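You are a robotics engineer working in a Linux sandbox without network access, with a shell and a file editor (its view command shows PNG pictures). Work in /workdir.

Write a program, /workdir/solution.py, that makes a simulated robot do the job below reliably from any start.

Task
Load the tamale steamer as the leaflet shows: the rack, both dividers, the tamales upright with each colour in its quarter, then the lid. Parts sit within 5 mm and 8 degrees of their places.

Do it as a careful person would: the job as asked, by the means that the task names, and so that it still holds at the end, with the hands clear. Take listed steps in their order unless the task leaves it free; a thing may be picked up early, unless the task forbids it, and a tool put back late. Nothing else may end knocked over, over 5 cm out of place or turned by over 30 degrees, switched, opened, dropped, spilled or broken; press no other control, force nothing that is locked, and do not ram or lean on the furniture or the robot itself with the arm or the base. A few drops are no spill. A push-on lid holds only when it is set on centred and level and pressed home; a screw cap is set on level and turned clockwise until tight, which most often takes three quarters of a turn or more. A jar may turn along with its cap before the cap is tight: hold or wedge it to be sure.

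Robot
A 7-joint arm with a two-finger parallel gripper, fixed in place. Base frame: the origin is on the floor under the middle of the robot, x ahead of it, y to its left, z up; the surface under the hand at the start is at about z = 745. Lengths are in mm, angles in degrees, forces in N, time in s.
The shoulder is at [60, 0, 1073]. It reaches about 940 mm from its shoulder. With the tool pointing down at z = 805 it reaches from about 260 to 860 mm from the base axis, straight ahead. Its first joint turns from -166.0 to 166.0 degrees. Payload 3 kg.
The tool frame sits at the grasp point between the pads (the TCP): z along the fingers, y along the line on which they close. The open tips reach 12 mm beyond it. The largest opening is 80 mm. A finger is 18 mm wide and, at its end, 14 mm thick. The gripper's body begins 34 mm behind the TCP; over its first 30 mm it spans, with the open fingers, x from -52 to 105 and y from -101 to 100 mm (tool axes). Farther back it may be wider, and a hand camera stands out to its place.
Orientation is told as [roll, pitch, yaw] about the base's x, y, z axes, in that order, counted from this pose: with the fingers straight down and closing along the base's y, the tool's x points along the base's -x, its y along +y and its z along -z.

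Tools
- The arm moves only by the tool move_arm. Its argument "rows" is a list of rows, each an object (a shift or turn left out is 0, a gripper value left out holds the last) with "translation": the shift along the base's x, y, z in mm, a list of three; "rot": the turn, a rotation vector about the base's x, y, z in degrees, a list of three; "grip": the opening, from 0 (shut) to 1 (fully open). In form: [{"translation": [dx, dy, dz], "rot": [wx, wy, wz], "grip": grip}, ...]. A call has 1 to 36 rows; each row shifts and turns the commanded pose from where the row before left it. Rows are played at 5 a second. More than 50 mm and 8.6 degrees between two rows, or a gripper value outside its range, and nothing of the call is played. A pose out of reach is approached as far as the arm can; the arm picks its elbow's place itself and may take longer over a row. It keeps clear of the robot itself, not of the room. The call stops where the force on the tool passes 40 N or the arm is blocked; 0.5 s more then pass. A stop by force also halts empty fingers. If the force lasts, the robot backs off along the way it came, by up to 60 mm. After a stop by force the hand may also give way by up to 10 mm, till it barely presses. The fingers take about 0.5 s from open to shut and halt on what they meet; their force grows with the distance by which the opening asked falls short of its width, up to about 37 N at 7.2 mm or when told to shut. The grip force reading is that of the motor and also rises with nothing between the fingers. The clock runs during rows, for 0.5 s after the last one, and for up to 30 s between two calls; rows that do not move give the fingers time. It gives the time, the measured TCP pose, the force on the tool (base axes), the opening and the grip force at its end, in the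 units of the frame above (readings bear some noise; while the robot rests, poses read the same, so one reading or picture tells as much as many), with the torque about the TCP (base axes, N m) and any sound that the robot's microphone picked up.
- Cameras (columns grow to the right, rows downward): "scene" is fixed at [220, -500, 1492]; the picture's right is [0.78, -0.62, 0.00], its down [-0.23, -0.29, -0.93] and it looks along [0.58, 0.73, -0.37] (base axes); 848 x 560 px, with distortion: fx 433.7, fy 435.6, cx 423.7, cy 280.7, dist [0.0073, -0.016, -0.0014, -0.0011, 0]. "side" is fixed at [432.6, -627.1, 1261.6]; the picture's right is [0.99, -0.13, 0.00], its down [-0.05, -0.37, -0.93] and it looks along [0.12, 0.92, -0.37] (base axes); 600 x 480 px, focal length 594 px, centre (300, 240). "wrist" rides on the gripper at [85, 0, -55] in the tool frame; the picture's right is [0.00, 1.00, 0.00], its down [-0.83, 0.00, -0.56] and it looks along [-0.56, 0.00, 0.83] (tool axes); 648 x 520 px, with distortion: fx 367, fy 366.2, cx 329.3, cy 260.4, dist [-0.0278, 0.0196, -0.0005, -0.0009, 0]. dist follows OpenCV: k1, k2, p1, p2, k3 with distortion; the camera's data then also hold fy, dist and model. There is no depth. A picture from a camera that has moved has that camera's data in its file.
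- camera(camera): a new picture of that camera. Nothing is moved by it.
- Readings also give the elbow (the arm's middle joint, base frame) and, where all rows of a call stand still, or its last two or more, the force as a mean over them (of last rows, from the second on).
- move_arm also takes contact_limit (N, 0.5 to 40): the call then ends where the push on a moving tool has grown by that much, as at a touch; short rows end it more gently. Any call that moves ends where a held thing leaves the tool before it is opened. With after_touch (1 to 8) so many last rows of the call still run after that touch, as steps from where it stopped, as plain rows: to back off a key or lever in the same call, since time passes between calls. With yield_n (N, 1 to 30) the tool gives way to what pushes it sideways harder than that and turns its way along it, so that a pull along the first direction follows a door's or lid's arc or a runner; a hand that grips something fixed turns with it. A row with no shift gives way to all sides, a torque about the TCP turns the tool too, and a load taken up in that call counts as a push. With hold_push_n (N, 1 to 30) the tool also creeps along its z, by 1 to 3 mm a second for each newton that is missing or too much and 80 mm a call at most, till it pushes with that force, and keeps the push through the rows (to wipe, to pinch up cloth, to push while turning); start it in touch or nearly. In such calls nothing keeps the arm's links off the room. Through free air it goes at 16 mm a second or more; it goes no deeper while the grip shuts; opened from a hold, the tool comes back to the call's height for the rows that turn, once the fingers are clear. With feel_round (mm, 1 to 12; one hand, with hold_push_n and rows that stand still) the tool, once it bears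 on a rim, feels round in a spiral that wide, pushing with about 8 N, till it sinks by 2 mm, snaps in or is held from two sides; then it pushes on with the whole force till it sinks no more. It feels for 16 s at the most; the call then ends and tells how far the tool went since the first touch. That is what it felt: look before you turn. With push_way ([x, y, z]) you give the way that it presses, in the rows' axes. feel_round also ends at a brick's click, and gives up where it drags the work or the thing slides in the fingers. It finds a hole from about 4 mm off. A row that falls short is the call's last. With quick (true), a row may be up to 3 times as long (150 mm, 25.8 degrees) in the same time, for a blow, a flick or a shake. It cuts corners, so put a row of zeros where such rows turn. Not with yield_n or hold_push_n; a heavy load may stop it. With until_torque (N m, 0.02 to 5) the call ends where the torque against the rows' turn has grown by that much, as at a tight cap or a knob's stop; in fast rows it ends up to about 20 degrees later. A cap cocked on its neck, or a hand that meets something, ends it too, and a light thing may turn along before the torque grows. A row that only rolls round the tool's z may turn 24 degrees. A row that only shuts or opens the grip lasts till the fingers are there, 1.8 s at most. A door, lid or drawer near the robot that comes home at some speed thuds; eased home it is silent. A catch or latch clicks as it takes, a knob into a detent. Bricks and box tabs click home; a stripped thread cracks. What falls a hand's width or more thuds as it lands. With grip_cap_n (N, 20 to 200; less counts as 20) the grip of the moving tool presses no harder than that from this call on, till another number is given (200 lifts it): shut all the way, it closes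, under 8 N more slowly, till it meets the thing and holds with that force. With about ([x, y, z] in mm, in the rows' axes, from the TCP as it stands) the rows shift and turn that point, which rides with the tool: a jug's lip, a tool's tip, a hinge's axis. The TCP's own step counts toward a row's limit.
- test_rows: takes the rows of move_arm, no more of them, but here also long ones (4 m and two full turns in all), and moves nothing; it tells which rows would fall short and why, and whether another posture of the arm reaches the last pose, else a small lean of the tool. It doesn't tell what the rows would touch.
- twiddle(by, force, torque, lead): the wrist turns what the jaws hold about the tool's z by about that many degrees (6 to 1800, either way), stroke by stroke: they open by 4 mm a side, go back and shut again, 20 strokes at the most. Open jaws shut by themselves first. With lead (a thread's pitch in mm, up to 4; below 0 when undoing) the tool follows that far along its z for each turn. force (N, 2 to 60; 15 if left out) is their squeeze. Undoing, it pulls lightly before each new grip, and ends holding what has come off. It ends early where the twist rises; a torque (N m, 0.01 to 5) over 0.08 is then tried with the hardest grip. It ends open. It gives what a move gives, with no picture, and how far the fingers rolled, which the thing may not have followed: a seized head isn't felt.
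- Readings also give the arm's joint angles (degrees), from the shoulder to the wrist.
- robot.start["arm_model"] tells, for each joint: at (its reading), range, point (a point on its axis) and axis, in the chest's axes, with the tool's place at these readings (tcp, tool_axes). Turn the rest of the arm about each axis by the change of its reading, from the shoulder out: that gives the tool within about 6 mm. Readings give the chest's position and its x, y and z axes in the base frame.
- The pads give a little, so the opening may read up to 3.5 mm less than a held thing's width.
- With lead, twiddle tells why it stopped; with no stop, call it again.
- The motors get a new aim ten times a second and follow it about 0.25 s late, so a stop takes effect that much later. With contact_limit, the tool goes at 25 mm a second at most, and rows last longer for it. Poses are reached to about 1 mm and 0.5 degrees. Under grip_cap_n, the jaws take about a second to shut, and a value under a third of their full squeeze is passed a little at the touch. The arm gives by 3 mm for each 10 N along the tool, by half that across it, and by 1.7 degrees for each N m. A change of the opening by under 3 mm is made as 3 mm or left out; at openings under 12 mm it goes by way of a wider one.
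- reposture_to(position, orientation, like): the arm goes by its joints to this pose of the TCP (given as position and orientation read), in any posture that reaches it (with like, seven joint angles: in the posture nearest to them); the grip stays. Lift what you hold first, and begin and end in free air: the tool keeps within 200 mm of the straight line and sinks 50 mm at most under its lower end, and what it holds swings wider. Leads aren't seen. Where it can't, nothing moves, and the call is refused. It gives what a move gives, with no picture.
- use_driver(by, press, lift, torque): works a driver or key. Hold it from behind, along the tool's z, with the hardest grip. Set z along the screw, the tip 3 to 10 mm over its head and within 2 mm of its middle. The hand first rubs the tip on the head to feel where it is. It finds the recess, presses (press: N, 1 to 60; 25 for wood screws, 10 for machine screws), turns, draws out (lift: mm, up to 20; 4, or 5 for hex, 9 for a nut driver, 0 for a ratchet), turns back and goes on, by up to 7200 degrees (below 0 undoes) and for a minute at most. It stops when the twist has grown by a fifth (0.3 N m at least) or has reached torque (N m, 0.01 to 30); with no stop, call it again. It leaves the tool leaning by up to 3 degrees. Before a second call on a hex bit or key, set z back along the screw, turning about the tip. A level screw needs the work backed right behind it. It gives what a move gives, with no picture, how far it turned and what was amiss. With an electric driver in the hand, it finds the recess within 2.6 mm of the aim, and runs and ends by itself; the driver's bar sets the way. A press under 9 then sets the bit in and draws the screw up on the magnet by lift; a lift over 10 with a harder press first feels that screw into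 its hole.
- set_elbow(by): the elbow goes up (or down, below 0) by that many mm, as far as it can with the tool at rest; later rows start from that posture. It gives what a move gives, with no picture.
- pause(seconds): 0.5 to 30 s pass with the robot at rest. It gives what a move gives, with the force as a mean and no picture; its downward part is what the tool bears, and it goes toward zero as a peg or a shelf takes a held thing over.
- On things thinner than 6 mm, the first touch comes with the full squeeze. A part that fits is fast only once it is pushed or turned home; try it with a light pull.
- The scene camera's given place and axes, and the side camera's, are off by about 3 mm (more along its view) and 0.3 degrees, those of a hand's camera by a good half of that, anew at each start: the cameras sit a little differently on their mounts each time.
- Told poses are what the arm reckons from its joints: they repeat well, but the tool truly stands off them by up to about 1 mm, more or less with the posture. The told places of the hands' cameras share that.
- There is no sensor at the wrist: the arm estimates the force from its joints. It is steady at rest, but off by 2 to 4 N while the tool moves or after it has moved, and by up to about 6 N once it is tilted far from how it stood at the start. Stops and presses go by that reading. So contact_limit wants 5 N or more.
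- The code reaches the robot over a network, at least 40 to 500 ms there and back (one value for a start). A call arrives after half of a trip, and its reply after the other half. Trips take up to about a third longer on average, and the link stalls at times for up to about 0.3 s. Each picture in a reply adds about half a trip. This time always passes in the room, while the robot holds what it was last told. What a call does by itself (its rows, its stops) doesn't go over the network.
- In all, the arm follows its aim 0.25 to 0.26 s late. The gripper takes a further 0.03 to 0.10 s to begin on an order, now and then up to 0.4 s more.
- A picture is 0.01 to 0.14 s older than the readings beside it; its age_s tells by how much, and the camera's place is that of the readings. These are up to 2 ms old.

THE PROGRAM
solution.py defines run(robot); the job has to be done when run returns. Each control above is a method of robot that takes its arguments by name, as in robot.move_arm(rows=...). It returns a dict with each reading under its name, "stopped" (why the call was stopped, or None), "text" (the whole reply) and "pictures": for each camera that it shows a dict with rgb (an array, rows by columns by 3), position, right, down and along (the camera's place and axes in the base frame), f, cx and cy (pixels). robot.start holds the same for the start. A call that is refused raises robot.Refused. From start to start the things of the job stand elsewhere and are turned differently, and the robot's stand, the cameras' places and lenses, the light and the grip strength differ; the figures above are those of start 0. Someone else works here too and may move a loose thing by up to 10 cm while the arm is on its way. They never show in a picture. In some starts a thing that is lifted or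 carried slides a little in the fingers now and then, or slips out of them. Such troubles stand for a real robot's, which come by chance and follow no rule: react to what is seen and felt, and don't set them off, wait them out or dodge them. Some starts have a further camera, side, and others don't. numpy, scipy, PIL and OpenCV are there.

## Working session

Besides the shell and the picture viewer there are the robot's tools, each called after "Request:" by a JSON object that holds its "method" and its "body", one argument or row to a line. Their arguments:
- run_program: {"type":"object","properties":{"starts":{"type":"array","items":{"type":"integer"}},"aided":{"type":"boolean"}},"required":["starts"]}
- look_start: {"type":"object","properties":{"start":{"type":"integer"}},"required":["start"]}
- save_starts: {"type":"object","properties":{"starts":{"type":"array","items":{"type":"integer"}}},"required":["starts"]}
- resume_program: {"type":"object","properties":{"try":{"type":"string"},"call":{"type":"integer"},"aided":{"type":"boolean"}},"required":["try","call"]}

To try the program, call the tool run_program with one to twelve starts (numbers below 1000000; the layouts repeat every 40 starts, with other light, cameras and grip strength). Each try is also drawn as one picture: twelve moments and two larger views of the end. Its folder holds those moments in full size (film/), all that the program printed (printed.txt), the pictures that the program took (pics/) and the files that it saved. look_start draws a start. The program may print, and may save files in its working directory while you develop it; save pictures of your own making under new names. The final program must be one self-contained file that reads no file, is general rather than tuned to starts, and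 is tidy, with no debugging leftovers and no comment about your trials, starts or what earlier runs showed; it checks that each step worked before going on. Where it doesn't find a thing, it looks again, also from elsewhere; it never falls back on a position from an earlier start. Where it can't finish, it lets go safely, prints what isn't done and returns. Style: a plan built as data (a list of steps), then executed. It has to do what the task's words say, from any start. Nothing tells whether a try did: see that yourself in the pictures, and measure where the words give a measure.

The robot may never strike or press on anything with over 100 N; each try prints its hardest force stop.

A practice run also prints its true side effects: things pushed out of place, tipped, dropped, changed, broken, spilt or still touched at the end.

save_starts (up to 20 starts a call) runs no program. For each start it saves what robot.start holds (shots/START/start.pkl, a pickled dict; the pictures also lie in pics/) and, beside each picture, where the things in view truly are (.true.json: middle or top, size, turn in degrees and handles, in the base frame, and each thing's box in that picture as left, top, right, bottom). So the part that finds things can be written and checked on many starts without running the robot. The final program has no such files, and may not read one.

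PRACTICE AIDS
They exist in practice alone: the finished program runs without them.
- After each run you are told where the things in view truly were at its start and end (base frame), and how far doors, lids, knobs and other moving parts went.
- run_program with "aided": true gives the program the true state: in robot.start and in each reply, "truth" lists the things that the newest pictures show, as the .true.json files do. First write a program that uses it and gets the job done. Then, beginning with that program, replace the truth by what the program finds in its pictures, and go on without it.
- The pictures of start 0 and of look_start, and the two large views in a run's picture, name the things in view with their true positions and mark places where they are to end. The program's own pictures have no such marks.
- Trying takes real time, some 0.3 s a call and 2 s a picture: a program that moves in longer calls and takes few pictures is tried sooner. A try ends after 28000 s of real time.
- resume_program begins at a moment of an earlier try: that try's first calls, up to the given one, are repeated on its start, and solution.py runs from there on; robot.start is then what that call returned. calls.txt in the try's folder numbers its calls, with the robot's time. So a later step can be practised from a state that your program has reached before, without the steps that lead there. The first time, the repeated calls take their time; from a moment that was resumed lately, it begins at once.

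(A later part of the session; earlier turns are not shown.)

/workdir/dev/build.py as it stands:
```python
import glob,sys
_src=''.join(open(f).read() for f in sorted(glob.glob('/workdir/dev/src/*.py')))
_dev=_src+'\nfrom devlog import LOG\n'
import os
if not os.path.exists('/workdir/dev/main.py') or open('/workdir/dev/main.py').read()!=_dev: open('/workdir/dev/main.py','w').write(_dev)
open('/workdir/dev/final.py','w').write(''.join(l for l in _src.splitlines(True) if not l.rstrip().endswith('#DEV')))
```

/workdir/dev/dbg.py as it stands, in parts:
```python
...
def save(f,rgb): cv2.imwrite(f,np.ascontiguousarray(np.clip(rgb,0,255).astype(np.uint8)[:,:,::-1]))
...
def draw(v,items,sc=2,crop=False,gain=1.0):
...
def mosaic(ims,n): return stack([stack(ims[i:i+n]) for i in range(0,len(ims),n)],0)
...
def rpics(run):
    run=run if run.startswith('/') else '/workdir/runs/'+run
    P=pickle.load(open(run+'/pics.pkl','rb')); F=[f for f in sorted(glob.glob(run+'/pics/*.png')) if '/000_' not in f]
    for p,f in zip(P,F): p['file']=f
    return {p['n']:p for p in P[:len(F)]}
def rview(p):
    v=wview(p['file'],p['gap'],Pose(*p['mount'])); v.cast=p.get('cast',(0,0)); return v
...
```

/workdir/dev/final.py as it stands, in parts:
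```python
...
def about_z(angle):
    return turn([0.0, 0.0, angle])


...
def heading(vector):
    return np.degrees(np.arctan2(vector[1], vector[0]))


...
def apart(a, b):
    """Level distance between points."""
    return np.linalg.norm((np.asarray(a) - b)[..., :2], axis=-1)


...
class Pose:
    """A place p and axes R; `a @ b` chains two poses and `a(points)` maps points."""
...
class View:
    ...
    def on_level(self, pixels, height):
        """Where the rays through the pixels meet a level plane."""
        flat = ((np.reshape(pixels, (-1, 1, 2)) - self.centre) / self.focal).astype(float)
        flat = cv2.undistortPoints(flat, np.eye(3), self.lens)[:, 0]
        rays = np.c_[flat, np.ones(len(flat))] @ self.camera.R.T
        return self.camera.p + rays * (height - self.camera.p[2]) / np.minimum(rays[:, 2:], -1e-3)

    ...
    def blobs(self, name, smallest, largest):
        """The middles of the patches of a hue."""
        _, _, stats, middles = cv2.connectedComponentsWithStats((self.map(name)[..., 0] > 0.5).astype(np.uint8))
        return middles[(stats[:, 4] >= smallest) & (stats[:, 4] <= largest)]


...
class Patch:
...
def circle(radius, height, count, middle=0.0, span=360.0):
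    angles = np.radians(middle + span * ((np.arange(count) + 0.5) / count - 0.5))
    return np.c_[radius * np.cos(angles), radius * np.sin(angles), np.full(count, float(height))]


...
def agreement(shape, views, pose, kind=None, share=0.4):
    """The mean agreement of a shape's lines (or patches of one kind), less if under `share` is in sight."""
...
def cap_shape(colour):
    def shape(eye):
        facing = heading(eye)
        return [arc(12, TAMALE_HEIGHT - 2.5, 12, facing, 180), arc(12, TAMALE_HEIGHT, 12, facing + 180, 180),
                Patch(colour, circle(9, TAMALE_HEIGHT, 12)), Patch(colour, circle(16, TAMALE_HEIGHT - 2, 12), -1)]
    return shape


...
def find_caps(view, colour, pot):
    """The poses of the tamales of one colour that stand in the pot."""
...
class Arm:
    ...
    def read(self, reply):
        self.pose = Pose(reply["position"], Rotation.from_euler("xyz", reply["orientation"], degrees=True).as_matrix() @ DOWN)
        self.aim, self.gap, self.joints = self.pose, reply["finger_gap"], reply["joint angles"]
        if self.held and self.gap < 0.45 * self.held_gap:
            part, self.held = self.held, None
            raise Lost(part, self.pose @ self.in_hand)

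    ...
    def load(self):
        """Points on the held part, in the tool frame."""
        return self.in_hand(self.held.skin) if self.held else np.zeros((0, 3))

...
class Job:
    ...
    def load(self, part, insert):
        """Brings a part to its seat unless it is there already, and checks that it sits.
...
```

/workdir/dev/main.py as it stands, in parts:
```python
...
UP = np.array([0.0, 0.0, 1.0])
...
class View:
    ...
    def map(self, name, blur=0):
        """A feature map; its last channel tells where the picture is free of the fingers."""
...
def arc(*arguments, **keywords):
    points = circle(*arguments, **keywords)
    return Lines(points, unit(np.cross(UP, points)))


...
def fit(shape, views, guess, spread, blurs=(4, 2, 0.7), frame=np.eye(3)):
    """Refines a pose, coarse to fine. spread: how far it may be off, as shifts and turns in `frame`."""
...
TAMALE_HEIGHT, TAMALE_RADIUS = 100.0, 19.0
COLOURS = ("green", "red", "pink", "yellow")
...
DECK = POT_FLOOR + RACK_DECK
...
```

```bash
cd /workdir/dev; cat src/35_find.py; cat dbg.py | head -80; ls ../runs/036_start31/pics | sed -n 55,75p
```

```text
# ---------------------------------------------------------------- finding the parts

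def dark_spots(view, near, radius):
    """Pixels of the small round dark spots that could have this radius at that place."""
    sigma = max(1.0, 0.7 * radius * view.focal[0] / np.linalg.norm(near - view.camera.p))
    grey = blurred(np.log(view.rgb.mean(2) + 20), sigma)
    xx, yy, xy = (cv2.Sobel(grey, cv2.CV_32F, a, b, scale=sigma ** 2 / 4) for a, b in ((2, 0), (0, 2), (1, 1)))
    depth = blurred((xx + yy) / 2 - np.hypot((xx - yy) / 2, xy), 0.4 * sigma)
    y, x = np.nonzero((depth == cv2.dilate(depth, np.ones((5, 5)))) & (depth > 0.012) & (view.open > 0))

    def offset(before, after):
        return 0.5 * (before - after) / (before + after - 2 * depth[y, x] - 1e-9)

    return np.c_[x + offset(depth[y, x - 1], depth[y, x + 1]), y + offset(depth[y - 1, x], depth[y + 1, x])]


def hole_pairs(view, rack, spots, tolerance):
    """The rack's holes that have a spot within `tolerance` mm, and these spots."""
    scale = view.focal[0] / np.linalg.norm(rack(HOLES) - view.camera.p, axis=1)
    distance, index = cKDTree(np.r_[spots, [[-1e4, -1e4]]]).query(view.project(rack(HOLES)))
    near = distance < tolerance * scale
    return HOLES[near], spots[index[near]]


def fit_rack(view, guess, reach=6.0):
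    """The rack's pose from its holes, or None."""
    spots = dark_spots(view, guess(RACK_DECK * UP), 2.3)
    if len(spots) < 25:
        return None
    steps = np.arange(-reach, reach + 0.1, 2.0)
    shifts, tree, starts = lattice(steps, steps, [0]), cKDTree(spots), []
    pixel = view.focal[0] / np.linalg.norm(guess.p - view.camera.p)
    for yaw in np.arange(-45, 45, 1.5):
        turned = guess @ Pose(R=about_z(yaw))
        distance = tree.query(view.project(turned(HOLES) + shifts[:, None]))[0]
        score = np.exp(-(distance / (2.5 * pixel)) ** 2).sum(1)
        starts.append((score.max(), turned.shifted(shifts[score.argmax()])))
    best, most = None, 35
    for _, rack in sorted(starts, key=lambda start: -start[0])[:6]:
        for tolerance in (4, 3, 2, 1.2):
            holes, pixels = hole_pairs(view, rack, spots, tolerance)
            if len(holes) > 10:
                rack = rack.nudged(least_squares(
                    lambda x: (view.project(rack.nudged(x)(holes)) - pixels).ravel(),
                    np.zeros(6), loss="soft_l1", f_scale=0.5, max_nfev=12).x)
        count = len(hole_pairs(view, rack, spots, 0.8)[0])
        if count > most:
            best, most = rack, count
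    return best


def calibrate(views, racks):
    """How the hand camera sits on its mount, from views of the resting rack and its pose in each.

    Returns the camera's correction, and the largest disagreement left between the views in mm."""
    corners = circle(60, RACK_DECK, 4)
    seen = [view.camera.inverse @ rack for view, rack in zip(views, racks)]

    def misfits(x):
        mount, common = Pose().nudged(x[:6]), racks[0].nudged(x[6:])(corners)
        return np.array([(view.told @ mount @ rack)(corners) - common for view, rack in zip(views, seen)])

    x = least_squares(lambda x: np.r_[misfits(x).ravel() / 0.6, x[:3] / 1.8, x[3:6] / 0.18], np.zeros(12)).x
    return Pose().nudged(x[:6]), np.abs(misfits(x)).max()


def find_board(views):
    """The board's pose, with its y axis pointing away from the robot, or None."""
    board = search(board_shape, views, Pose((400, 0, BOARD_TOP)), (400, 640), 40, np.arange(0, 180, 10))[0]
    board = fit(board_shape, views, board, (30, 30, 0, 0, 0, 6), blurs=(4, 2))
    board = fit(board_outline, views, board, (8, 8, 0, 0, 0, 2))
    if agreement(board_shape, views, board, "blue") < 0.25:
        return None
    return board if board.R[:, 1] @ board.p > 0 else board @ Pose(R=about_z(180))


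def colour_cast(view):
    """How far the hues of a picture are off, judged by the board."""
    board = (view.map("blue")[..., 0] > 0.5) & (view.rgb.max(2) < 245)
    return np.clip(np.median(view.hues()[board], axis=0) - BOARD_HUE, -0.1, 0.1) if board.sum() > 2000 else (0, 0)


def ground(board, point):
    """Height of the board or of the table under a point."""
    return BOARD_TOP if np.all(np.abs(board.inverse(point)[:2]) < BOARD_HALF) else TABLE_TOP


def grounded(view, board, pose, anchor, lift=0.0):
    """The pose slid along the line of sight to an anchor point, onto the board, the table, or each near their border."""
    ray = anchor - view.camera.p
    levels = {ground(board, anchor + shift) for shift in circle(14, 0, 8)}
    return [pose.shifted(ray * (level + lift - pose.p[2]) / ray[2]) for level in levels]


def ranked(shape, views, poses, blur=0.7):
    """The poses, with those first that the pictures speak for most."""
    return sorted(poses, key=lambda pose: -evidence(shape, views, pose, pose.p[None], pose.R[None], blur)[0])


def best_fit(shape, views, guesses, spread, least, **keywords):
    """The best of the refined guesses, or None if even that agrees too little with the pictures."""
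    best = ranked(shape, views, [fit(shape, views, guess, spread, **keywords) for guess in guesses])[0]
    return best if max(agreement(shape, [view], best) for view in views) > least else None


def find_pot(views, near, reach):
    """The pot's pose, turned as nearly like `near` as its two handles allow, or None."""
    guesses = [fit(rim_shape, views, guess, (4, 4, 0, 0, 0, 0), blurs=(2,))
               for guess in search(rim_shape, views, near, reach, 6, keep=2)]
    guesses = [search(pot_shape, views, guess, (0, 0), 1, np.arange(-90, 90, 1.5), blur=2)[0] for guess in guesses]
    return best_fit(pot_shape, views, guesses, (2.5, 2.5, 0, 0, 0, 1.5), 0.4, blurs=(2, 0.7))


def centred_on_rim(view, pot):
    """The pot's pose, shifted till its rim looks the same all the way round."""
    rings = pot([circle(radius, POT_HEIGHT, 120) for radius in np.arange(86, 96.1, 0.5)])

    def crispness(shift):
        light, seen = np.moveaxis(view.sample("light", 0, view.project(rings + shift)), 2, 0)
        return ((np.diff(light, axis=0) @ (seen.min(0) > 0.99)) ** 2).sum()

    shift = np.zeros(3)
    for step in (1, 0.5, 0.25, 0.12):
        shift = max(shift + step * lattice((0, 1, -1), (0, 1, -1), [0]), key=crispness)
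    return pot.shifted(shift)


def squared_up(view, pot):
    """The pot's pose, turned till each handle is its own mirror image in a picture from above."""
    half = lattice(np.arange(16, 38), np.r_[-126:-100, 101:127], [112])

    def lopsided(pose):
        left, right = (view.sample("edges", 1, view.project(pose(half * (side, 1, 1)))[None])[0] for side in (1, -1))
        seen = left[:, 2] * right[:, 2]
        return seen @ np.abs(np.hypot(*left.T[:2]) - np.hypot(*right.T[:2])) / (seen.sum() + 1e-6)

    return min((pot @ Pose(R=about_z(angle)) for angle in sorted(np.arange(-3, 3, 0.1), key=abs)), key=lopsided)


def find_rack(views, near, reach):
    """The rack's pose, or None."""
    for guess in search(rack_shape, views, near.shifted(-3 * UP), reach, 8, keep=4, spacing=60):
        view = max(views, key=lambda view: agreement(rack_shape, [view], guess, "grey") - 1e-3 * apart(view.camera.p, guess.p))
        rack = fit_rack(view, fit(rack_shape, [view], guess, (5, 5, 3, 0, 0, 0)))
        if rack:
            return rack
    return None


def find_perched_rack(view, near):
    """The pose of a rack that rests on other things near a place, raised or tilted, or None."""
    tilts = [np.zeros(3)] + [size * direction(way) for size in (20, 40) for way in range(0, 360, 45)]
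    guesses = [search(rack_shape, [view], Pose((*near.p[:2], BOARD_TOP + height), turn(tilt)), (110, 110), 10)[0]
               for height in np.linspace(0, POT_HEIGHT, 7) for tilt in tilts]
    guesses = [fit(rack_shape, [view], guess, (6, 6, 12, 8, 8, 0)) for guess in ranked(rack_shape, [view], guesses, 4)[:8]]
    return next(filter(None, (fit_rack(view, guess) for guess in ranked(rack_shape, [view], guesses))), None)


def fit_lid(views, guesses, spread, least):
    """The lid's pose, or None. Up on the pot it has to show clearly, as the bare rim looks much like it."""
    on_pot = guesses[0].p[2] > BOARD_TOP + POT_HEIGHT - 25
    return best_fit(lid_shape, views, guesses, spread, 0.75 if on_pot else least)


def find_lid(views, near, reach):
    lid = fit_lid(views, search(lid_shape, views, near, reach, 8, keep=3, spacing=60), (4, 4, 3, 1.5, 1.5, 0), 0.55)
    return lid if lid and max(agreement(lid_shape, [view], lid, "dark") for view in views) > 0.5 else None


def find_leaning_lid(view, pot):
    """The pose of a lid that stands on its edge and leans on the pot's rim, or None.

    Its knob has to show, and its face too, as any straight line looks like a lid seen edge on."""
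    def shows(pose):
        knob = agreement(lid_shape, [view], pose @ Pose(-8 * UP), "dark")
        return knob > 0.5 and pose.axis @ unit(view.camera.p - pose.p) > 0.18

    edges = [Pose((POT_INSIDE + POT_HEIGHT / np.tan(np.radians(tilt)), 0, 0), turn([0, tilt, 0])) for tilt in range(46, 80, 3)]
    guesses = [pot @ Pose(R=about_z(way)) @ edge @ Pose((-LID_RADIUS, 0, 0)) for way in range(0, 360, 3) for edge in edges]
    guesses = ranked(lid_shape, [view], filter(shows, guesses), 4)[:6]
    lid = guesses and fit_lid([view], guesses, (4, 4, 3, 3, 3, 3), 0.55)
    return lid if lid and shows(lid) else None


def find_leaflet(views, board):
    near = board @ Pose((0, 230, -BOARD_THICK))
    guess = search(leaflet_shape, views, near, (240, 100), 16, np.arange(-24, 25, 6))
    return best_fit(leaflet_shape, views, guess, (12, 12, 0, 0, 0, 4), 0.3)


def find_divider(views, near, reach, yaws=(-3, 0, 3), leans=(0,)):
    """The pose of a divider that stands on its lower edge, or None."""
    guesses = [guess for lean in leans for guess in search(
        divider_shape, views, near @ Pose(R=turn([lean, 0, 0])), reach, 3, yaws, blur=2, keep=2, spacing=6)]
    spread = (2, 2, 0, 2 * any(leans), 0, 1.2)
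    return best_fit(divider_shape, views, ranked(divider_shape, views, guesses, 2)[:4], spread, 0.35, blurs=(2, 0.7), frame=near.R)


def divider_overhang(view, pose):
    """How far a divider seen edge on reaches past its expected end at +x, or 0 if that end is unclear.

    Its lower edge shows as a thin bar that differs from both its sides and stops short."""
    along, across = np.arange(-75, 55) / 3, np.arange(-18, 19) / 3
    pixels = view.project(pose(lattice(DIVIDER_HALF + along, across, [0]))).reshape(len(along), -1, 2).astype(np.float32)
    strip = cv2.remap(np.log(blurred(view.rgb, 0.6) + 20), pixels, None, cv2.INTER_LINEAR, borderMode=cv2.BORDER_REPLICATE)
    strip = cv2.blur(median_filter(strip - 0.7 * strip.mean(2, keepdims=True), (21, 1, 1)), (3, 3))
    left, right = (strip - np.roll(strip, aside, 1) for aside in (7, -7))
    bar = np.sqrt(np.maximum((left * right).sum(2), 0))
    stop = np.min([np.roll(bar, back, 0) for back in (3, 11, 19, 27)], axis=0) - np.roll(bar, -3, 0)
    step = np.linalg.norm(np.roll(strip, 2, 0) - np.roll(strip, -2, 0), axis=2)
    score, along = np.sqrt(np.maximum(stop, 0) * step)[33:-6, 10:-10].max(1), along[33:-6]
    end = along[score.argmax()]
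    return end + 0.5 if score.max() > max(0.075, 1.4 * score[abs(along - end) > 2].max()) else 0.0


def lying(middle, yaw):
    """A tamale on its side, its cap towards yaw."""
    return Pose(middle - TAMALE_HEIGHT / 2 * direction(yaw), swing(UP, direction(yaw)))


def middle_of(tamale):
    return tamale(TAMALE_HEIGHT / 2 * UP)


def tamale_quality(view, colour, pose):
    """About 1 where a tamale shows well at this pose, and under 0.4 where none is."""
    shape = tamale_shape(colour)
    return min(1.5 * agreement(shape, [view], pose), *(agreement(shape, [view], pose, k) for k in (colour, "husk")))


def find_caps(view, colour, pot):
    """The poses of the tamales of one colour that stand in the pot."""
    shape, found = cap_shape(colour), []
    for blob in view.blobs(colour, 60, 15000):
        guess = Pose(view.on_level(blob, pot.p[2] + DECK + TAMALE_HEIGHT)[0] - TAMALE_HEIGHT * UP)
        if apart(guess.p, pot.p) < POT_INSIDE - 8 and agreement(shape, [view], guess, colour) > 0.5:
            pose = best_fit(shape, [view], [guess], (2, 2, 0, 0, 0, 0), 0.35, blurs=(2, 0.7))
            if pose and agreement(shape, [view], pose, colour) > 0.7:
                found.append(pose)
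    return found


def find_tamales(view, colour, board, pot):
    """The poses of the tamales of one colour that stand or lie on the board or the table."""
    shape, standing, fallen, blobs = tamale_shape(colour), [], [], []
    for blob in view.blobs(colour, 14, 15000):
        local = board.inverse(view.on_level(blob, board.p[2] + 50)[0])
        in_pot = apart(view.on_level(blob, pot.p[2] + POT_HEIGHT)[0], pot.p) < POT_INSIDE
        if abs(local[0]) < 560 and -330 < local[1] < 420 and not in_pot:
            blobs.append(blob)
    for blob in blobs:
        height = ground(board, view.on_level(blob, board.p[2] + TAMALE_HEIGHT)[0])
        guess = Pose(view.on_level(blob, height + TAMALE_HEIGHT - 1)[0] - (TAMALE_HEIGHT - 1) * UP)
        if agreement(cap_shape(colour), [view], guess, colour) > 0.6 and tamale_quality(view, colour, guess) > 0.2:
            pose = fit(shape, [view], guess, (2, 2, 0, 0, 0, 0), blurs=(2, 0.7))
            if tamale_quality(view, colour, pose) > 0.4 and agreement(cap_shape(colour), [view], pose) > 0.3:
                standing.append(pose)
    for blob in blobs:
        middle = view.on_level(blob, ground(board, view.on_level(blob, board.p[2] + 25)[0]) + TAMALE_RADIUS)[0]
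        scale = view.focal[0] / np.linalg.norm(middle - view.camera.p)
        if any(apart(view.project(pose(np.arange(0, 101, 10)[:, None] * UP)), blob).min() < 24 * scale for pose in standing):
            continue
        guesses = []
        for yaw in range(0, 360, 15):
            facing = unit(np.cross(direction(yaw), np.cross(view.camera.p - middle, direction(yaw))))
            guesses.append(lying(view.on_level(blob, middle[2] + 14 * facing[2])[0] - 14 * facing, yaw))
        guess = ranked(shape, [view], guesses, 2)[0]
        if tamale_quality(view, colour, guess) > 0.25:
            ends = [guess, lying(middle_of(guess), heading(-guess.axis))]
            pose = best_fit(shape, [view], ends, (4, 4, 0, 0, 0, 4), 0.3, blurs=(2, 0.7))
            if pose and tamale_quality(view, colour, pose) > 0.65:
                fallen.append(pose)
    for pose in sorted(fallen, key=lambda pose: -tamale_quality(view, colour, pose)):
        if all(np.linalg.norm(middle_of(pose) - middle_of(other)) > 30 for other in standing):
            standing.append(pose)
    return standing


import sys,json,glob,pickle,numpy as np,cv2
sys.path.insert(0,'/workdir/dev')
exec(open('/workdir/dev/build.py').read())
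from main import *
from cam import stack,grid
def pic(f):
    f=f.replace('.png','').replace('.json','')
    d=json.load(open(f+'.json')); d['rgb']=cv2.imread(f+'.png')[:,:,::-1].copy(); return d
def save(f,rgb): cv2.imwrite(f,np.ascontiguousarray(np.clip(rgb,0,255).astype(np.uint8)[:,:,::-1]))
def warp(v,o,ex,ey,xr,yr,res):
    X,Y=np.meshgrid(np.arange(*xr,res),np.arange(*yr,res))
    uv=v.project(np.array(o)+X[...,None]*np.array(ex)+Y[...,None]*np.array(ey)).astype(np.float32)
    return cv2.remap(v.rgb,uv[...,0],uv[...,1],cv2.INTER_CUBIC)
def draw(v,items,sc=2,crop=False,gain=1.0):
    im=cv2.resize(np.clip(v.rgb*gain,0,255).astype(np.uint8),None,fx=sc,fy=sc,interpolation=cv2.INTER_CUBIC); U=[]
    for shape,pose in items:
        for f in shape(pose.inverse(v.camera.p)):
            uv=(v.project(pose(f.points))+.5)*sc-.5; U.append(uv)
            c=(0,255,0) if isinstance(f,Lines) else (255,0,255) if f.weight>0 else (0,255,255)
            for u in uv: cv2.circle(im,(int(round(u[0]*8)),int(round(u[1]*8))),8,c,-1,cv2.LINE_AA,3)
    if crop and U:
        U=np.concatenate(U); a=np.maximum(U.min(0)-25,0).astype(int); b=(U.max(0)+25).astype(int); im=im[a[1]:b[1],a[0]:b[0]]
    return im
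def mosaic(ims,n): return stack([stack(ims[i:i+n]) for i in range(0,len(ims),n)],0)
def dataset(run):
    L=json.load(open(run+'/log.json')); F=[f for f in sorted(glob.glob(run+'/pics/*.png')) if '/000_' not in f]
    assert len(L)==len(F),(len(L),len(F))
    for l,f in zip(L,F): l['file']=f
    return L
_cz=np.array([-0.563,0,0.8264]); CAMT=Pose([85,0,-55],np.c_[[0,1,0],np.cross(_cz,[0,1,0]),_cz])
def wview(f,gap=80,mount=Pose()):
    p=pic(f)
    if 'wrist' not in f: return View(p)
    v=View(p); tool=v.told@CAMT.inverse
    v=View(p,[tool(b) for b in finger_outlines(gap)],mount); v.tool=tool; return v
def tpose(t):
    return Pose(np.array(t['centre'])-UP*t['size'][2]/2,about_z(t['yaw']))
def tget(L,n):
    return [t for t in L if n in t['name']]
np.set_printoptions(precision=2,suppress=True,linewidth=200)
def mount(s):
    M=pickle.load(open('/workdir/dev/mounts.pkl','rb')); return Pose(*M[s])
def rpics(run):
    run=run if run.startswith('/') else '/workdir/runs/'+run
    P=pickle.load(open(run+'/pics.pkl','rb')); F=[f for f in sorted(glob.glob(run+'/pics/*.png')) if '/000_' not in f]
    for p,f in zip(P,F): p['file']=f
    return {p['n']:p for p in P[:len(F)]}
def rview(p):
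    v=wview(p['file'],p['gap'],Pose(*p['mount'])); v.cast=p.get('cast',(0,0)); return v
def shape_of(name):
    w=name.split()
    return {'rack':rack_shape,'pot':pot_shape,'lid':lid_shape,'divider':divider_shape}.get(w[-1]) or tamale_shape(w[0])
def show(items,out='/workdir/dev/m1.png',n=2,sc=1.2,marks=True):
    ims=[]
    for run,k in items:
        p=rpics(run)[k]; v=rview(p)
        it=[(shape_of(f['name']),Pose(*(f['pose'] or f['guess']))) for f in p.get('fits',[]) if (f['pose'] or f['guess'])] if marks else []
        im=draw(v,it,sc); cv2.putText(im,f'{run} {k}',(5,18),0,0.55,(255,255,0),2); ims.append(im)
    while len(ims)%n: ims.append(ims[0]*0)
    save(out,mosaic(ims,n))
166_wrist.json
166_wrist.png
169_wrist.json
169_wrist.png
179_wrist.json
179_wrist.png
189_wrist.json
189_wrist.png
192_wrist.json
192_wrist.png
202_wrist.json
202_wrist.png
212_wrist.json
212_wrist.png
215_wrist.json
215_wrist.png
225_wrist.json
225_wrist.png
235_wrist.json
235_wrist.png
238_wrist.json
```

```bash
cd /workdir/dev; cat > /tmp/t1.py <<'E'
import sys; sys.path.insert(0,'/workdir/dev')
from dbg import *
P=rpics('036_start31')
pot=Pose((463.6,334.8,754),about_z(-44.8))
ims=[]
for k in (246,249,290,363):
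    k=min(P,key=lambda n:abs(n-k)); v=rview(P[k])
    print(k,[np.round(p.p,1) for p in find_caps(v,'yellow',pot)])
    for blob in v.blobs('yellow',60,15000):
        guess = Pose(v.on_level(blob, pot.p[2] + DECK + TAMALE_HEIGHT)[0] - TAMALE_HEIGHT * UP)
        sh=cap_shape('yellow')
        if apart(guess.p,pot.p)<90:
            pose=fit(sh,[v],guess,(2,2,0,0,0,0),blurs=(2,0.7))
            print('  ',guess.p,agreement(sh,[v],guess,'yellow'),pose.p,agreement(sh,[v],pose),agreement(sh,[v],pose,'yellow'))
    ims.append(draw(v,[],1))
save('/workdir/dev/m1.png',mosaic(ims,2))
E
python3 /tmp/t1.py
```

```text
246 []
   [439.84 276.11 782.5 ] 0.9999879 [438.36 277.38 782.5 ] 0.3320899727661055 0.9672895
   [501.47 324.2  782.5 ] 0.06480407 [501.12 328.5  782.5 ] 0.0848731837497188 0.109829776
249 []
   [439.8  276.12 782.5 ] 0.99998593 [438.07 277.06 782.5 ] 0.330533662867891 0.9677611
290 [array([438.2, 277.1, 782.5])]
   [440.02 276.2  782.5 ] 0.99999076 [438.22 277.09 782.5 ] 0.3504303384079274 0.97096443
   [502.98 325.36 782.5 ] 0.048366528 [498.85 325.83 782.5 ] 0.09302185862206346 0.01582794
363 [array([440.3, 280.3, 782.5]), array([490.5, 277.3, 782.5])]
   [441.84 278.73 782.5 ] 0.9999922 [440.3  280.28 782.5 ] 0.4548891490511033 0.959892
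   [488.67 276.32 782.5 ] 0.99999 [490.45 277.31 782.5 ] 0.41948311460452054 0.9703143
   [510.94 325.82 782.5 ] 0.023230145 [508.39 332.63 782.5 ] 0.16546575886103645 0.138691
```

View /workdir/dev/m1.png

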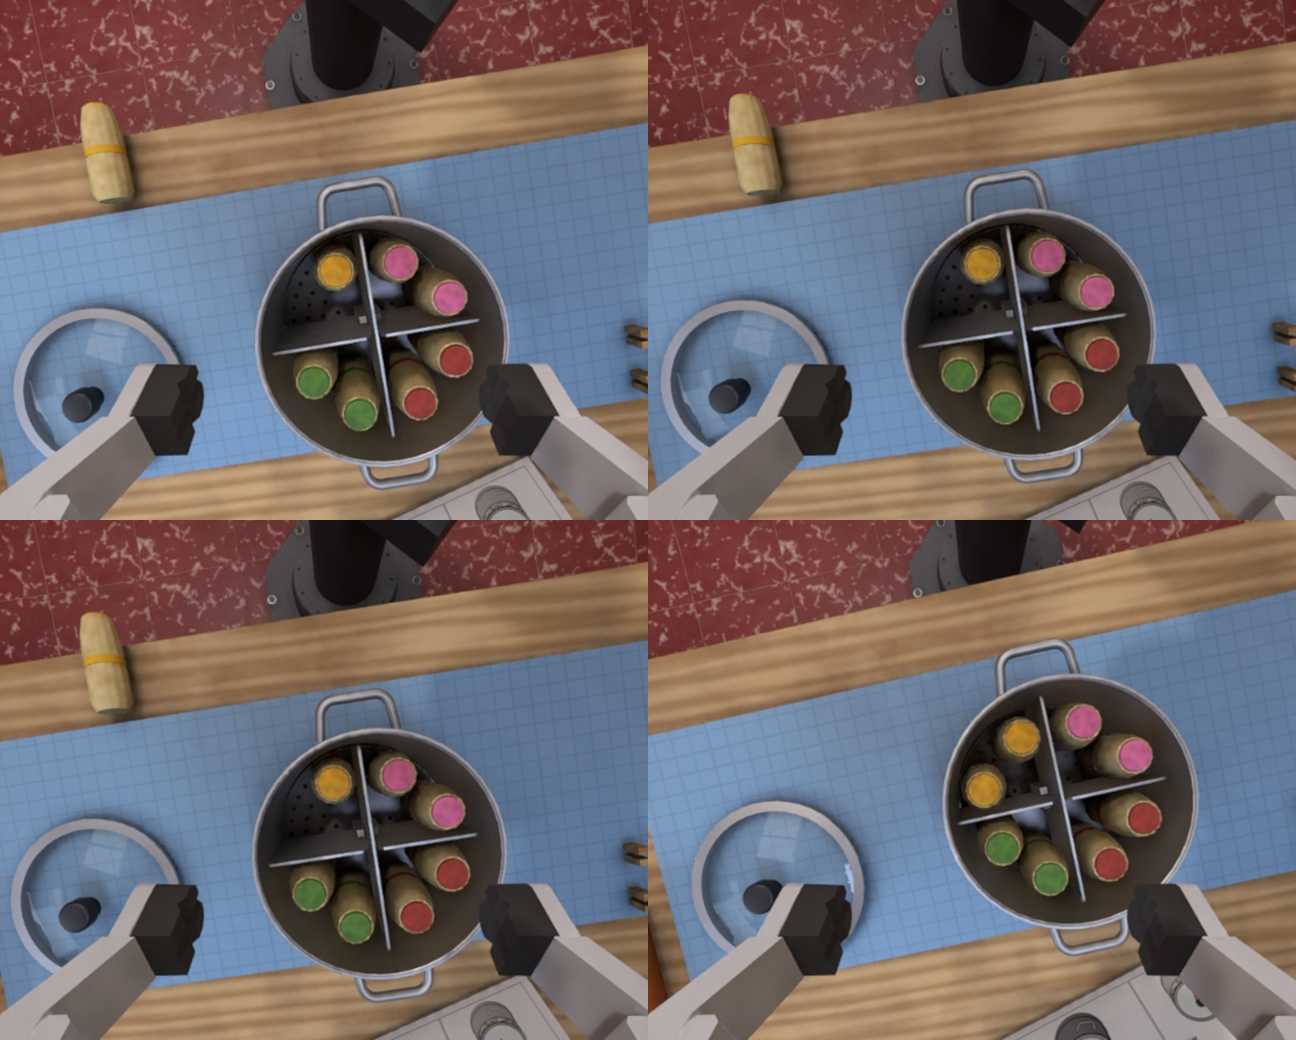

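```bash
cd /workdir/dev; sed -n 50,110p src/30_parts.py; cat src/20_vision.py
```

```text
def rack_shape(eye):
    return [arc(RACK_RADIUS, RACK_DECK, 72), Patch("grey", circle(78, RACK_DECK, 24)),
            Patch("grey", circle(45, RACK_DECK, 12)), Patch("grey", circle(95, RACK_DECK, 24), -0.5)]


def divider_shape(eye):
    """The plate lies in its x-z plane."""
    a, top, face = DIVIDER_HALF, DIVIDER_HEIGHT, np.sign(eye[1])
    edges = [((10, y, top), (a, y, top)) for y in (1, -1)] + [((a, face, 5), (a, face, top))]
    if abs(eye[1]) > 15:
        edges += [((near, face, 0), (far, face, 0)) for near, far in ((14, 40), (64, a))]
    return [polyline(np.multiply(ends, (side, 1, 1)), 5.5) for ends in edges for side in (1, -1)]


def lid_shape(eye):
    return [arc(LID_RADIUS, 7, 60), arc(83.8, 7.5, 60), arc(KNOB_RADIUS, LID_HEIGHT - 4, 20),
            Patch("dark", circle(9, LID_HEIGHT, 10))]


def leaflet_shape(eye):
    """The page leans back from its lower edge, which is the x axis."""
    a, back = LEAFLET_HALF, np.array([0, LEAFLET_DEPTH, LEAFLET_HEIGHT])
    left, right = np.array([-a, 0, 0]), np.array([a, 0, 0])
    page = np.array([x * right + t * back for x in np.linspace(-0.95, 0.95, 10) for t in (0.04, 0.3, 0.6, 0.9)])
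    return [polyline([left + back, left, right, right + back, left + back], 12), Patch("grey", page),
            Patch("grey", lattice(np.linspace(-a, a, 20), [-14], [0]), -1)]


def tamale_shape(colour):
    def shape(eye):
        facing, aside = heading(eye), np.hypot(*eye[:2])
        husk = np.concatenate([circle(np.interp(height, *zip(*TAMALE_PROFILE)), height, 4, facing, 90)
                               for height in (88, 76, 34, 14)])
        if aside < 0.2 * eye[2]:
            features = [arc(19, 62, 24), Patch("husk", husk[:8], 0.5)]
        else:
            features = flanks(TAMALE_PROFILE, eye, 6) + [arc(16.4, 0, 8, facing, 140)]
            features += [arc(18.5, height, 10, facing, 130) for height in (45.6, 54)]
            features += [Patch(colour, circle(18.5, 49.8, 10, facing, 120)), Patch("husk", husk, 0.5), Patch(colour, husk, -1)]
        if eye[2] > TAMALE_HEIGHT + 0.15 * aside:
            return features + cap_shape(colour)(eye)
        return features + [arc(14.4, 98, 8, facing, 140)]
    return shape


def cap_shape(colour):
    def shape(eye):
        facing = heading(eye)
        return [arc(12, TAMALE_HEIGHT - 2.5, 12, facing, 180), arc(12, TAMALE_HEIGHT, 12, facing + 180, 180),
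                Patch(colour, circle(9, TAMALE_HEIGHT, 12)), Patch(colour, circle(16, TAMALE_HEIGHT - 2, 12), -1)]
    return shape


# ---------------------------------------------------------------- pictures

# Regions in the plane of log(red / green) and log(blue / green).
HUES = {
    "green": ((-0.02, -0.58), (-0.02, -2.5), (-2.5, -2.5), (-2.5, -0.2), (-0.3, -0.2)),
    "red": ((0.46, -0.02), (0.56, 0.11), (0.72, 0.14), (2.5, 0.3), (2.5, -1.2), (0.66, -0.7), (0.45, -0.35)),
    "pink": ((0.28, 0.06), (0.47, 0.02), (0.56, 0.12), (0.72, 0.15), (2.5, 0.4), (2.5, 1.5), (0.22, 1.5)),
    "yellow": ((0.02, -0.58), (0.27, -0.68), (0.58, -0.95), (1.0, -2.9), (0.02, -2.9)),
    "husk": ((-0.16, -0.17), (0.03, -0.07), (0.46, -0.52), (0.36, -0.7), (0.0, -0.53)),
    "blue": ((-0.55, 0.1), (-0.12, 0.1), (-0.12, 0.5), (-0.55, 0.5)),
    "grey": ((-0.12, -0.14), (0.14, -0.14), (0.14, 0.16), (-0.12, 0.16)),
}
BOARD_HUE = (-0.23, 0.23)


def blurred(image, sigma):
    return cv2.GaussianBlur(image, (0, 0), sigma) if sigma else image


class View:
    """A picture, its camera, and the feature maps that shapes are matched against."""

    def __init__(self, picture, hidden=(), mount=Pose(), cast=(0, 0)):
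        self.rgb = np.asarray(picture["rgb"], np.float32)
        left, _, right = np.linalg.svd(np.array([picture[k] for k in ("right", "down", "along")], float).T)
        self.told = Pose(picture["position"], left @ right)
        self.camera = self.told @ mount
        self.focal = np.array([picture["f"], picture.get("fy", picture["f"])], float)
        self.centre = np.array([picture["cx"], picture["cy"]], float)
        self.lens = np.array(picture.get("dist", np.zeros(5)), float)
        self.cast, self.maps = cast, {}
        self.open = np.ones(self.rgb.shape[:2], np.float32)
        for corners in hidden:
            cv2.fillConvexPoly(self.open, cv2.convexHull(self.project(corners).astype(np.int32)), 0)
        self.open = cv2.erode(self.open, np.ones((7, 7)), borderValue=0)

    def project(self, points, camera=None):
        camera = camera or self.camera
        local = (points - camera.p) @ camera.R
        depth = np.maximum(local[..., 2], 1.0)
        x, y = (np.clip(local[..., i] / depth, -2, 2) for i in (0, 1))
        k1, k2, p1, p2, _ = self.lens
        r2 = np.minimum(x * x + y * y, 1.6)
        gain = 1 + r2 * (k1 + r2 * k2) + 2 * (p1 * y + p2 * x)
        return np.stack([x * gain + p2 * r2, y * gain + p1 * r2], -1) * self.focal + self.centre

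    def on_level(self, pixels, height):
        """Where the rays through the pixels meet a level plane."""
        flat = ((np.reshape(pixels, (-1, 1, 2)) - self.centre) / self.focal).astype(float)
        flat = cv2.undistortPoints(flat, np.eye(3), self.lens)[:, 0]
        rays = np.c_[flat, np.ones(len(flat))] @ self.camera.R.T
        return self.camera.p + rays * (height - self.camera.p[2]) / np.minimum(rays[:, 2:], -1e-3)

    def map(self, name, blur=0):
        """A feature map; its last channel tells where the picture is free of the fingers."""
        if (name, blur) not in self.maps:
            if blur:
                layers = blurred(self.map(name)[..., :-1], blur) * (np.hypot(1, blur) if name == "edges" else 1)
            else:
                layers = self._hue(name) if name in HUES else getattr(self, "_" + name)()
            self.maps[name, blur] = (np.dstack([layers, self.open]) * self.open[..., None]).astype(np.float32)
        return self.maps[name, blur]

    def sample(self, name, blur, pixels):
        pixels = pixels.astype(np.float32)
        return cv2.remap(self.map(name, blur), pixels[..., 0], pixels[..., 1], cv2.INTER_LINEAR)

    def _edges(self):
        """Crests of the colour gradient, each as a vector at twice the gradient's angle."""
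        image = blurred(np.log(self.rgb + 20), 0.7)
        gx, gy = (cv2.Sobel(image, cv2.CV_32F, dx, 1 - dx, scale=1 / 8) for dx in (1, 0))
        doubled = np.dstack([(gx * gx - gy * gy).sum(2), (2 * gx * gy).sum(2)])
        strength = np.linalg.norm(doubled, axis=2) ** 0.5
        around = blurred(strength, 2.2)
        crest = 2.0 * np.maximum(strength - around, 0) / (around + 0.03)
        return unit(doubled) * np.minimum(crest, 1.5)[..., None]

    def _light(self):
        return np.log(blurred(self.rgb, 0.6) + 20).mean(2)

    def _dark(self):
        grey = blurred(self.rgb.mean(2), 0.7)
        return np.clip(3.0 - 4.0 * grey / np.median(grey), 0, 1)

    def _hue(self, name):
        region = np.zeros((600, 600), np.float32)
        cv2.fillPoly(region, [np.round(300 + 100 * np.array(HUES[name])).astype(np.int32)], 1)
        return cv2.remap(blurred(region, 2.5), (300 + 100 * self.hues()).astype(np.float32), None, cv2.INTER_LINEAR)

    def hues(self):
        levels = np.log(blurred(self.rgb, 0.6) + 4)
        return levels[..., ::2] - levels[..., 1:2] - self.cast

    def blobs(self, name, smallest, largest):
        """The middles of the patches of a hue."""
        _, _, stats, middles = cv2.connectedComponentsWithStats((self.map(name)[..., 0] > 0.5).astype(np.uint8))
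        return middles[(stats[:, 4] >= smallest) & (stats[:, 4] <= largest)]


# ---------------------------------------------------------------- matching shapes to pictures
# A shape is a function of the eye's place in the part's frame. It lists what should be seen from
# there: Lines (edge points with their directions) and Patches (points on a feature map).

@dataclass
class Lines:
    points: np.ndarray
    along: np.ndarray
    weight: float = 1.0


@dataclass
class Patch:
    name: str
    points: np.ndarray
    weight: float = 1.0


def circle(radius, height, count, middle=0.0, span=360.0):
    angles = np.radians(middle + span * ((np.arange(count) + 0.5) / count - 0.5))
    return np.c_[radius * np.cos(angles), radius * np.sin(angles), np.full(count, float(height))]


def arc(*arguments, **keywords):
    points = circle(*arguments, **keywords)
    return Lines(points, unit(np.cross(UP, points)))


def polyline(corners, step):
    corners = np.array(corners, float)
    points, along = [], []
    for a, b in zip(corners, corners[1:]):
        count = max(1, round(np.linalg.norm(b - a) / step))
        points += [a + (b - a) * (i + 0.5) / count for i in range(count)]
        along += [unit(b - a)] * count
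    return Lines(np.array(points), np.array(along))


def flanks(profile, eye, step):
    """The two outlines of a turned body, given as (height, radius) pairs."""
    lines = []
    for side in (1, -1):
        corners = []
        for height, radius in profile:
            away = np.degrees(np.arccos(min(0.95, radius / (np.hypot(*eye[:2]) + 1e-6))))
            corners.append(radius * direction(heading(eye) + side * away) + height * UP)
        lines.append(polyline(corners, step))
    return lines


def responses(view, features, places, axes, blur):
    """For each feature and pose: how well each of its points agrees (0 to 1), and if it is in sight."""
    lines = [f for f in features if isinstance(f, Lines)]
    if lines:
        lines = [Lines(np.concatenate([f.points for f in lines]), np.concatenate([f.along for f in lines]))]
    for feature in lines + [f for f in features if isinstance(f, Patch)]:
        points = feature.points @ axes.transpose(0, 2, 1) + places[:, None]
        pixels = view.project(points)
        if isinstance(feature, Lines):
            dx, dy = np.moveaxis(unit(view.project(points + feature.along @ axes.transpose(0, 2, 1)) - pixels), 2, 0)
            value = view.sample("edges", blur, pixels)
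            yield feature, np.maximum(value[..., 0] * (dy * dy - dx * dx) - value[..., 1] * 2 * dx * dy, 0), value[..., 2]
        else:
            value = view.sample(feature.name, blur, pixels)
            yield feature, value[..., 0], value[..., 1]


def evidence(shape, views, guess, places, axes, blur):
    """How strongly the pictures speak for each of many poses near a guess."""
    total = np.zeros(len(places))
    for view in views:
        for feature, agrees, seen in responses(view, shape(guess.inverse(view.camera.p)), places, axes, blur):
            total += feature.weight * (agrees - 0.2 * seen * (feature.weight > 0)).sum(1)
    return total


def agreement(shape, views, pose, kind=None, share=0.4):
    """The mean agreement of a shape's lines (or patches of one kind), less if under `share` is in sight."""
    found = expected = count = 0.0
    for view in views:
        features = [f for f in shape(pose.inverse(view.camera.p)) if getattr(f, "name", None) == kind and f.weight > 0]
        for _, agrees, seen in responses(view, features, pose.p[None], pose.R[None], 0.7):
            found, expected, count = found + agrees.sum(), expected + seen.sum(), count + seen.size
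    return found / max(expected, share * count / len(views), 1.0)


def fit(shape, views, guess, spread, blurs=(4, 2, 0.7), frame=np.eye(3)):
    """Refines a pose, coarse to fine. spread: how far it may be off, as shifts and turns in `frame`."""
    random = np.random.default_rng(0)
    spread = np.array(spread, float)
    best, scatter = np.zeros(6), np.eye(6)

    def changes(trials):
        return (trials[:, :3] * spread[:3]) @ frame.T, (trials[:, 3:] * spread[3:]) @ frame.T

    for blur in blurs:
        current = guess.nudged(np.concatenate(changes(best[None]), 1)[0])
        for _ in range(6):
            trials = best + random.standard_normal((160, 6)) @ np.linalg.cholesky(scatter).T
            trials[0] = best
            shifts, turns = changes(trials)
            score = evidence(shape, views, current, guess.p + shifts, turn(turns) @ guess.R, blur)
            elite = trials[np.argsort(0.25 * (trials ** 2) @ (spread > 0) - score)[:16]]
            scatter = 0.25 * scatter + 0.75 * (elite - best).T @ (elite - best) / len(elite) + 1e-6 * np.eye(6)
            best = elite[:8].mean(0)
        scatter = scatter * 4 + 0.003 * np.eye(6)
    return guess.nudged(np.concatenate(changes(best[None]), 1)[0])


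def search(shape, views, guess, reach, step, yaws=(0,), blur=4, keep=1, spacing=30):
    """The best level poses on a grid round a guess; reach is along the guess's own x and y."""
    x, y = np.meshgrid(*(np.arange(-r, r + 1e-6, step) for r in reach))
    places = guess(np.c_[x.ravel(), y.ravel(), np.zeros(x.size)])
    scores = np.zeros((len(yaws), len(places)))
    for row, yaw in zip(scores, yaws):
        turned = Pose(guess.p, about_z(yaw) @ guess.R)
        for start in range(0, len(places), 4000):
            row[start:start + 4000] = evidence(shape, views, turned, places[start:start + 4000], turned.R[None], blur)
    found = []
    for _ in range(keep):
        i, j = np.unravel_index(scores.argmax(), scores.shape)
        found.append(Pose(places[j], about_z(yaws[i]) @ guess.R))
        scores[:, apart(places, places[j]) < spacing] = -np.inf
    return found
```

```bash
cd /workdir/dev; cat > capset.py <<'E'
from dbg import *
import re
D=[]
for f in sorted(glob.glob('/workdir/runs/02[6-9]_*/log.txt')+glob.glob('/workdir/runs/03[2-6]_*/log.txt')):
    run=f.split('/')[3]; L=open(f).read().split('\n'); pot=None
    try: P=rpics(run)
    except Exception as e: print(run,e); continue
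    last=None
    for l in L:
        m=re.match(r'\[(\d+)\] pot \[([^\]]*)\] yaw (\S+).*true \[([^\]]*)\]',l)
        if m: pot=(np.array(m[2].split(),float),np.array(m[4].split(),float),float(m[3]))
        if 'check all the' in l: break
        m=re.match(r'\[(\d+)\] check (\w+) tamale \[([^\]]*)\].*true \[([^\]]*)\] dyaw \S+ tilt (\d+)',l)
        if m and int(m[1]) in P:
            p=dict(P[int(m[1])]); p.pop('fits',None)
            D.append(dict(run=run,n=int(m[1]),colour=m[2],est=np.array(m[3].split(),float),err=np.array(m[4].split(),float),pot=pot,pic=p,tilt=int(m[5])))
print(len(D)); pickle.dump(D,open('capset.pkl','wb'))
for c in COLOURS:
    E=np.array([d['err'][:2]-d['pot'][1][:2] for d in D if d['colour']==c]); n=np.linalg.norm(E,axis=1)
    print(c,len(E),E.mean(0),E.std(0),np.percentile(n,[50,90,99,100]))
E
python3 capset.py
```

```text
364
green 89 [0.32 0.02] [0.51 0.55] [0.71 1.14 1.49 1.52]
red 90 [0.06 0.31] [0.48 0.5 ] [0.7  1.07 1.31 1.43]
pink 89 [-0.68  0.16] [0.6  0.79] [1.1  1.8  2.02 2.21]
yellow 96 [ 0.06 -0.63] [0.9  0.76] [1.23 1.81 2.42 2.62]
```

```bash
cd /workdir/dev; cat > capvar.py <<'E'
from dbg import *
import multiprocessing as mp
D=pickle.load(open('capset.pkl','rb'))
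def ring(colour,a,b,n=24,w=1.0,lines=True,h=TAMALE_HEIGHT):
    def shape(eye):
        facing = heading(eye)
        L=[arc(12, TAMALE_HEIGHT - 2.5, 12, facing, 180), arc(12, TAMALE_HEIGHT, 12, facing + 180, 180)] if lines else []
        return L+[Patch(colour, circle(a, h, n),w), Patch(colour, circle(b, h-1, n), -w)]
    return shape
def one(d):
    v=rview(d['pic']); c=d['colour']; true=d['est']-d['err']; g=Pose(d['est']-50*UP); out={}
    out['agree']=agreement(cap_shape(c),[v],g)
    for name,sh in dict(cur=cap_shape(c),r10_14=ring(c,10.5,13.5),r11_13=ring(c,11,13),only=ring(c,10.5,13.5,lines=False),only11=ring(c,11,13,lines=False),w2=ring(c,10.5,13.5,w=2)).items():
        p=fit(sh,[v],g,(1.5,1.5,0,0,0,0),blurs=(2,0.7))
        out[name]=(p.p-true)[:2]-d['pot'][1][:2]
        if name=='w2': out['a_w2']=agreement(cap_shape(c),[v],p); out['c_w2']=agreement(sh,[v],p,c)
    b=v.blobs(c,60,15000); q=v.on_level(b,g.p[2]+TAMALE_HEIGHT-0.5); q=q[apart(q,g.p).argmin()]
    out['blob']=(q-true)[:2]-d['pot'][1][:2]
    return out
if __name__=='__main__':
    R=mp.Pool(2).map(one,D); pickle.dump(R,open('capvar.pkl','wb'))
    for c in COLOURS:
        I=[i for i,d in enumerate(D) if d['colour']==c]
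        for k in ('agree','a_w2','c_w2'): print(c,k,np.percentile([R[i][k] for i in I],[0,5,50]))
        for k in R[0]:
            if k in('agree','a_w2','c_w2'): continue
            E=np.array([R[i][k] for i in I]); print('   ',k,E.mean(0),E.std(0),np.percentile(np.linalg.norm(E,axis=1),[50,90,100]))
E
time python3 capvar.py
```

```text
green agree [0.64 0.67 0.78]
green a_w2 [0.49 0.56 0.7 ]
green c_w2 [0.86 0.88 0.93]
    cur [0.33 0.02] [0.51 0.55] [0.72 1.12 1.53]
    r10_14 [0.   0.08] [0.43 0.46] [0.56 0.93 1.21]
    r11_13 [-0.11  0.09] [0.42 0.46] [0.57 0.98 1.19]
    only [-0.66  0.22] [0.43 0.56] [0.92 1.39 1.87]
    only11 [-0.64  0.22] [0.44 0.57] [0.86 1.39 1.86]
    w2 [-0.19  0.13] [0.43 0.45] [0.61 1.02 1.43]
    blob [-0.63  0.19] [0.43 0.55] [0.85 1.4  1.84]
red agree [0.75 0.78 0.87]
red a_w2 [0.54 0.61 0.78]
red c_w2 [0.77 0.87 0.93]
    cur [0.06 0.31] [0.48 0.49] [0.7  1.07 1.39]
    r10_14 [-0.09  0.03] [0.47 0.49] [0.58 1.01 1.38]
    r11_13 [-0.13 -0.1 ] [0.49 0.52] [0.61 1.09 1.53]
    only [-0.39 -0.6 ] [0.61 0.58] [1.01 1.56 2.05]
    only11 [-0.38 -0.57] [0.61 0.57] [0.99 1.54 1.99]
    w2 [-0.19 -0.17] [0.48 0.5 ] [0.62 1.11 1.46]
    blob [-0.39 -0.55] [0.6  0.57] [0.98 1.52 1.98]
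pink agree [0.48 0.54 0.64]
pink a_w2 [0.11 0.2  0.45]
pink c_w2 [0.77 0.84 0.9 ]
    cur [-0.68  0.16] [0.6  0.79] [1.12 1.77 2.21]
    r10_14 [-0.38 -0.02] [0.6  0.69] [0.81 1.49 2.1 ]
    r11_13 [-0.31 -0.1 ] [0.64 0.66] [0.79 1.52 2.09]
    only [ 0.43 -0.33] [0.56 0.51] [0.77 1.48 1.7 ]
    only11 [ 0.44 -0.33] [0.56 0.51] [0.78 1.46 1.71]
    w2 [-0.   -0.13] [0.5  0.52] [0.59 1.1  1.67]
    blob [ 0.41 -0.33] [0.57 0.5 ] [0.78 1.45 1.72]
yellow agree [0.48 0.53 0.61]
yellow a_w2 [0.11 0.18 0.36]
yellow c_w2 [0.87 0.89 0.94]
    cur [ 0.05 -0.63] [0.91 0.76] [1.24 1.85 2.65]
    r10_14 [ 0.04 -0.2 ] [0.6  0.57] [0.64 1.36 2.15]
    r11_13 [0.05 0.05] [0.53 0.48] [0.53 1.12 1.99]
    only [0.08 0.67] [0.53 0.5 ] [0.89 1.47 2.11]
    only11 [0.08 0.67] [0.53 0.49] [0.89 1.46 2.11]
    w2 [0.09 0.28] [0.45 0.54] [0.64 1.16 1.6 ]
    blob [0.05 0.65] [0.52 0.49] [0.85 1.42 2.09]
real	0m50.558s
user	1m30.046s
sys	0m7.438s
```

```bash
cd /workdir/dev; cat > capvar2.py <<'E'
from dbg import *
import multiprocessing as mp
D=pickle.load(open('capset.pkl','rb'))
def ring(colour,a,b,h1,h2,n=24,w=1.0,lines=True):
    def shape(eye):
        L=cap_shape(colour)(eye)[:2] if lines else []
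        return L+[Patch(colour, circle(a, h1, n),w), Patch(colour, circle(b, h2, n), -w)]
    return shape
def one(d):
    v=rview(d['pic']); c=d['colour']; true=d['est']-d['err']; g=Pose(d['est']-50*UP); out={}
    for name,sh in dict(w2=ring(c,10.5,13.5,100,99,w=2),w2_99=ring(c,10.5,13.5,99,99,w=2),o98=ring(c,11,13,98,98,lines=False),o97=ring(c,11,13,97,97,lines=False),o975=ring(c,10.5,13.5,97.5,97.5,lines=False,n=36)).items():
        p=fit(sh,[v],g,(1.5,1.5,0,0,0,0),blurs=(2,0.7))
        out[name]=(p.p-true)[:2]-d['pot'][1][:2]
    return out
if __name__=='__main__':
    R=mp.Pool(2).map(one,D)
    for k in R[0]:
        print(k)
        for c in COLOURS:
            I=[i for i,d in enumerate(D) if d['colour']==c]
            E=np.array([R[i][k] for i in I]); print('   ',c,E.mean(0),E.std(0),np.percentile(np.linalg.norm(E,axis=1),[50,90,100]))
E
time python3 capvar2.py
```

```text
w2
    green [-0.19  0.13] [0.43 0.45] [0.61 1.02 1.43]
    red [-0.19 -0.17] [0.48 0.5 ] [0.62 1.11 1.46]
    pink [-0.   -0.13] [0.5  0.52] [0.59 1.1  1.67]
    yellow [0.09 0.28] [0.45 0.54] [0.64 1.16 1.6 ]
w2_99
    green [-0.06  0.09] [0.43 0.45] [0.54 0.95 1.19]
    red [-0.12 -0.04] [0.46 0.48] [0.57 1.02 1.29]
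    pink [-0.14 -0.08] [0.51 0.54] [0.64 1.14 1.61]
    yellow [0.06 0.05] [0.45 0.52] [0.55 1.07 1.4 ]
o98
    green [-0.26  0.12] [0.43 0.46] [0.58 1.08 1.4 ]
    red [-0.22 -0.22] [0.48 0.5 ] [0.69 1.12 1.48]
    pink [ 0.17 -0.2 ] [0.51 0.46] [0.59 1.13 1.47]
    yellow [0.05 0.36] [0.43 0.47] [0.66 1.15 1.7 ]
o97
    green [-0.04  0.08] [0.44 0.44] [0.58 0.92 1.15]
    red [-0.12 -0.02] [0.44 0.48] [0.61 1.02 1.24]
    pink [ 0.02 -0.13] [0.49 0.46] [0.6  1.03 1.39]
    yellow [0.02 0.18] [0.41 0.48] [0.53 1.   1.49]
o975
    green [-0.15  0.1 ] [0.42 0.45] [0.58 0.91 1.24]
    red [-0.17 -0.12] [0.47 0.48] [0.63 1.08 1.36]
    pink [ 0.1  -0.16] [0.5  0.46] [0.56 1.06 1.4 ]
    yellow [0.02 0.26] [0.42 0.47] [0.59 1.07 1.58]
real	0m42.653s
user	1m14.915s
sys	0m7.450s
```

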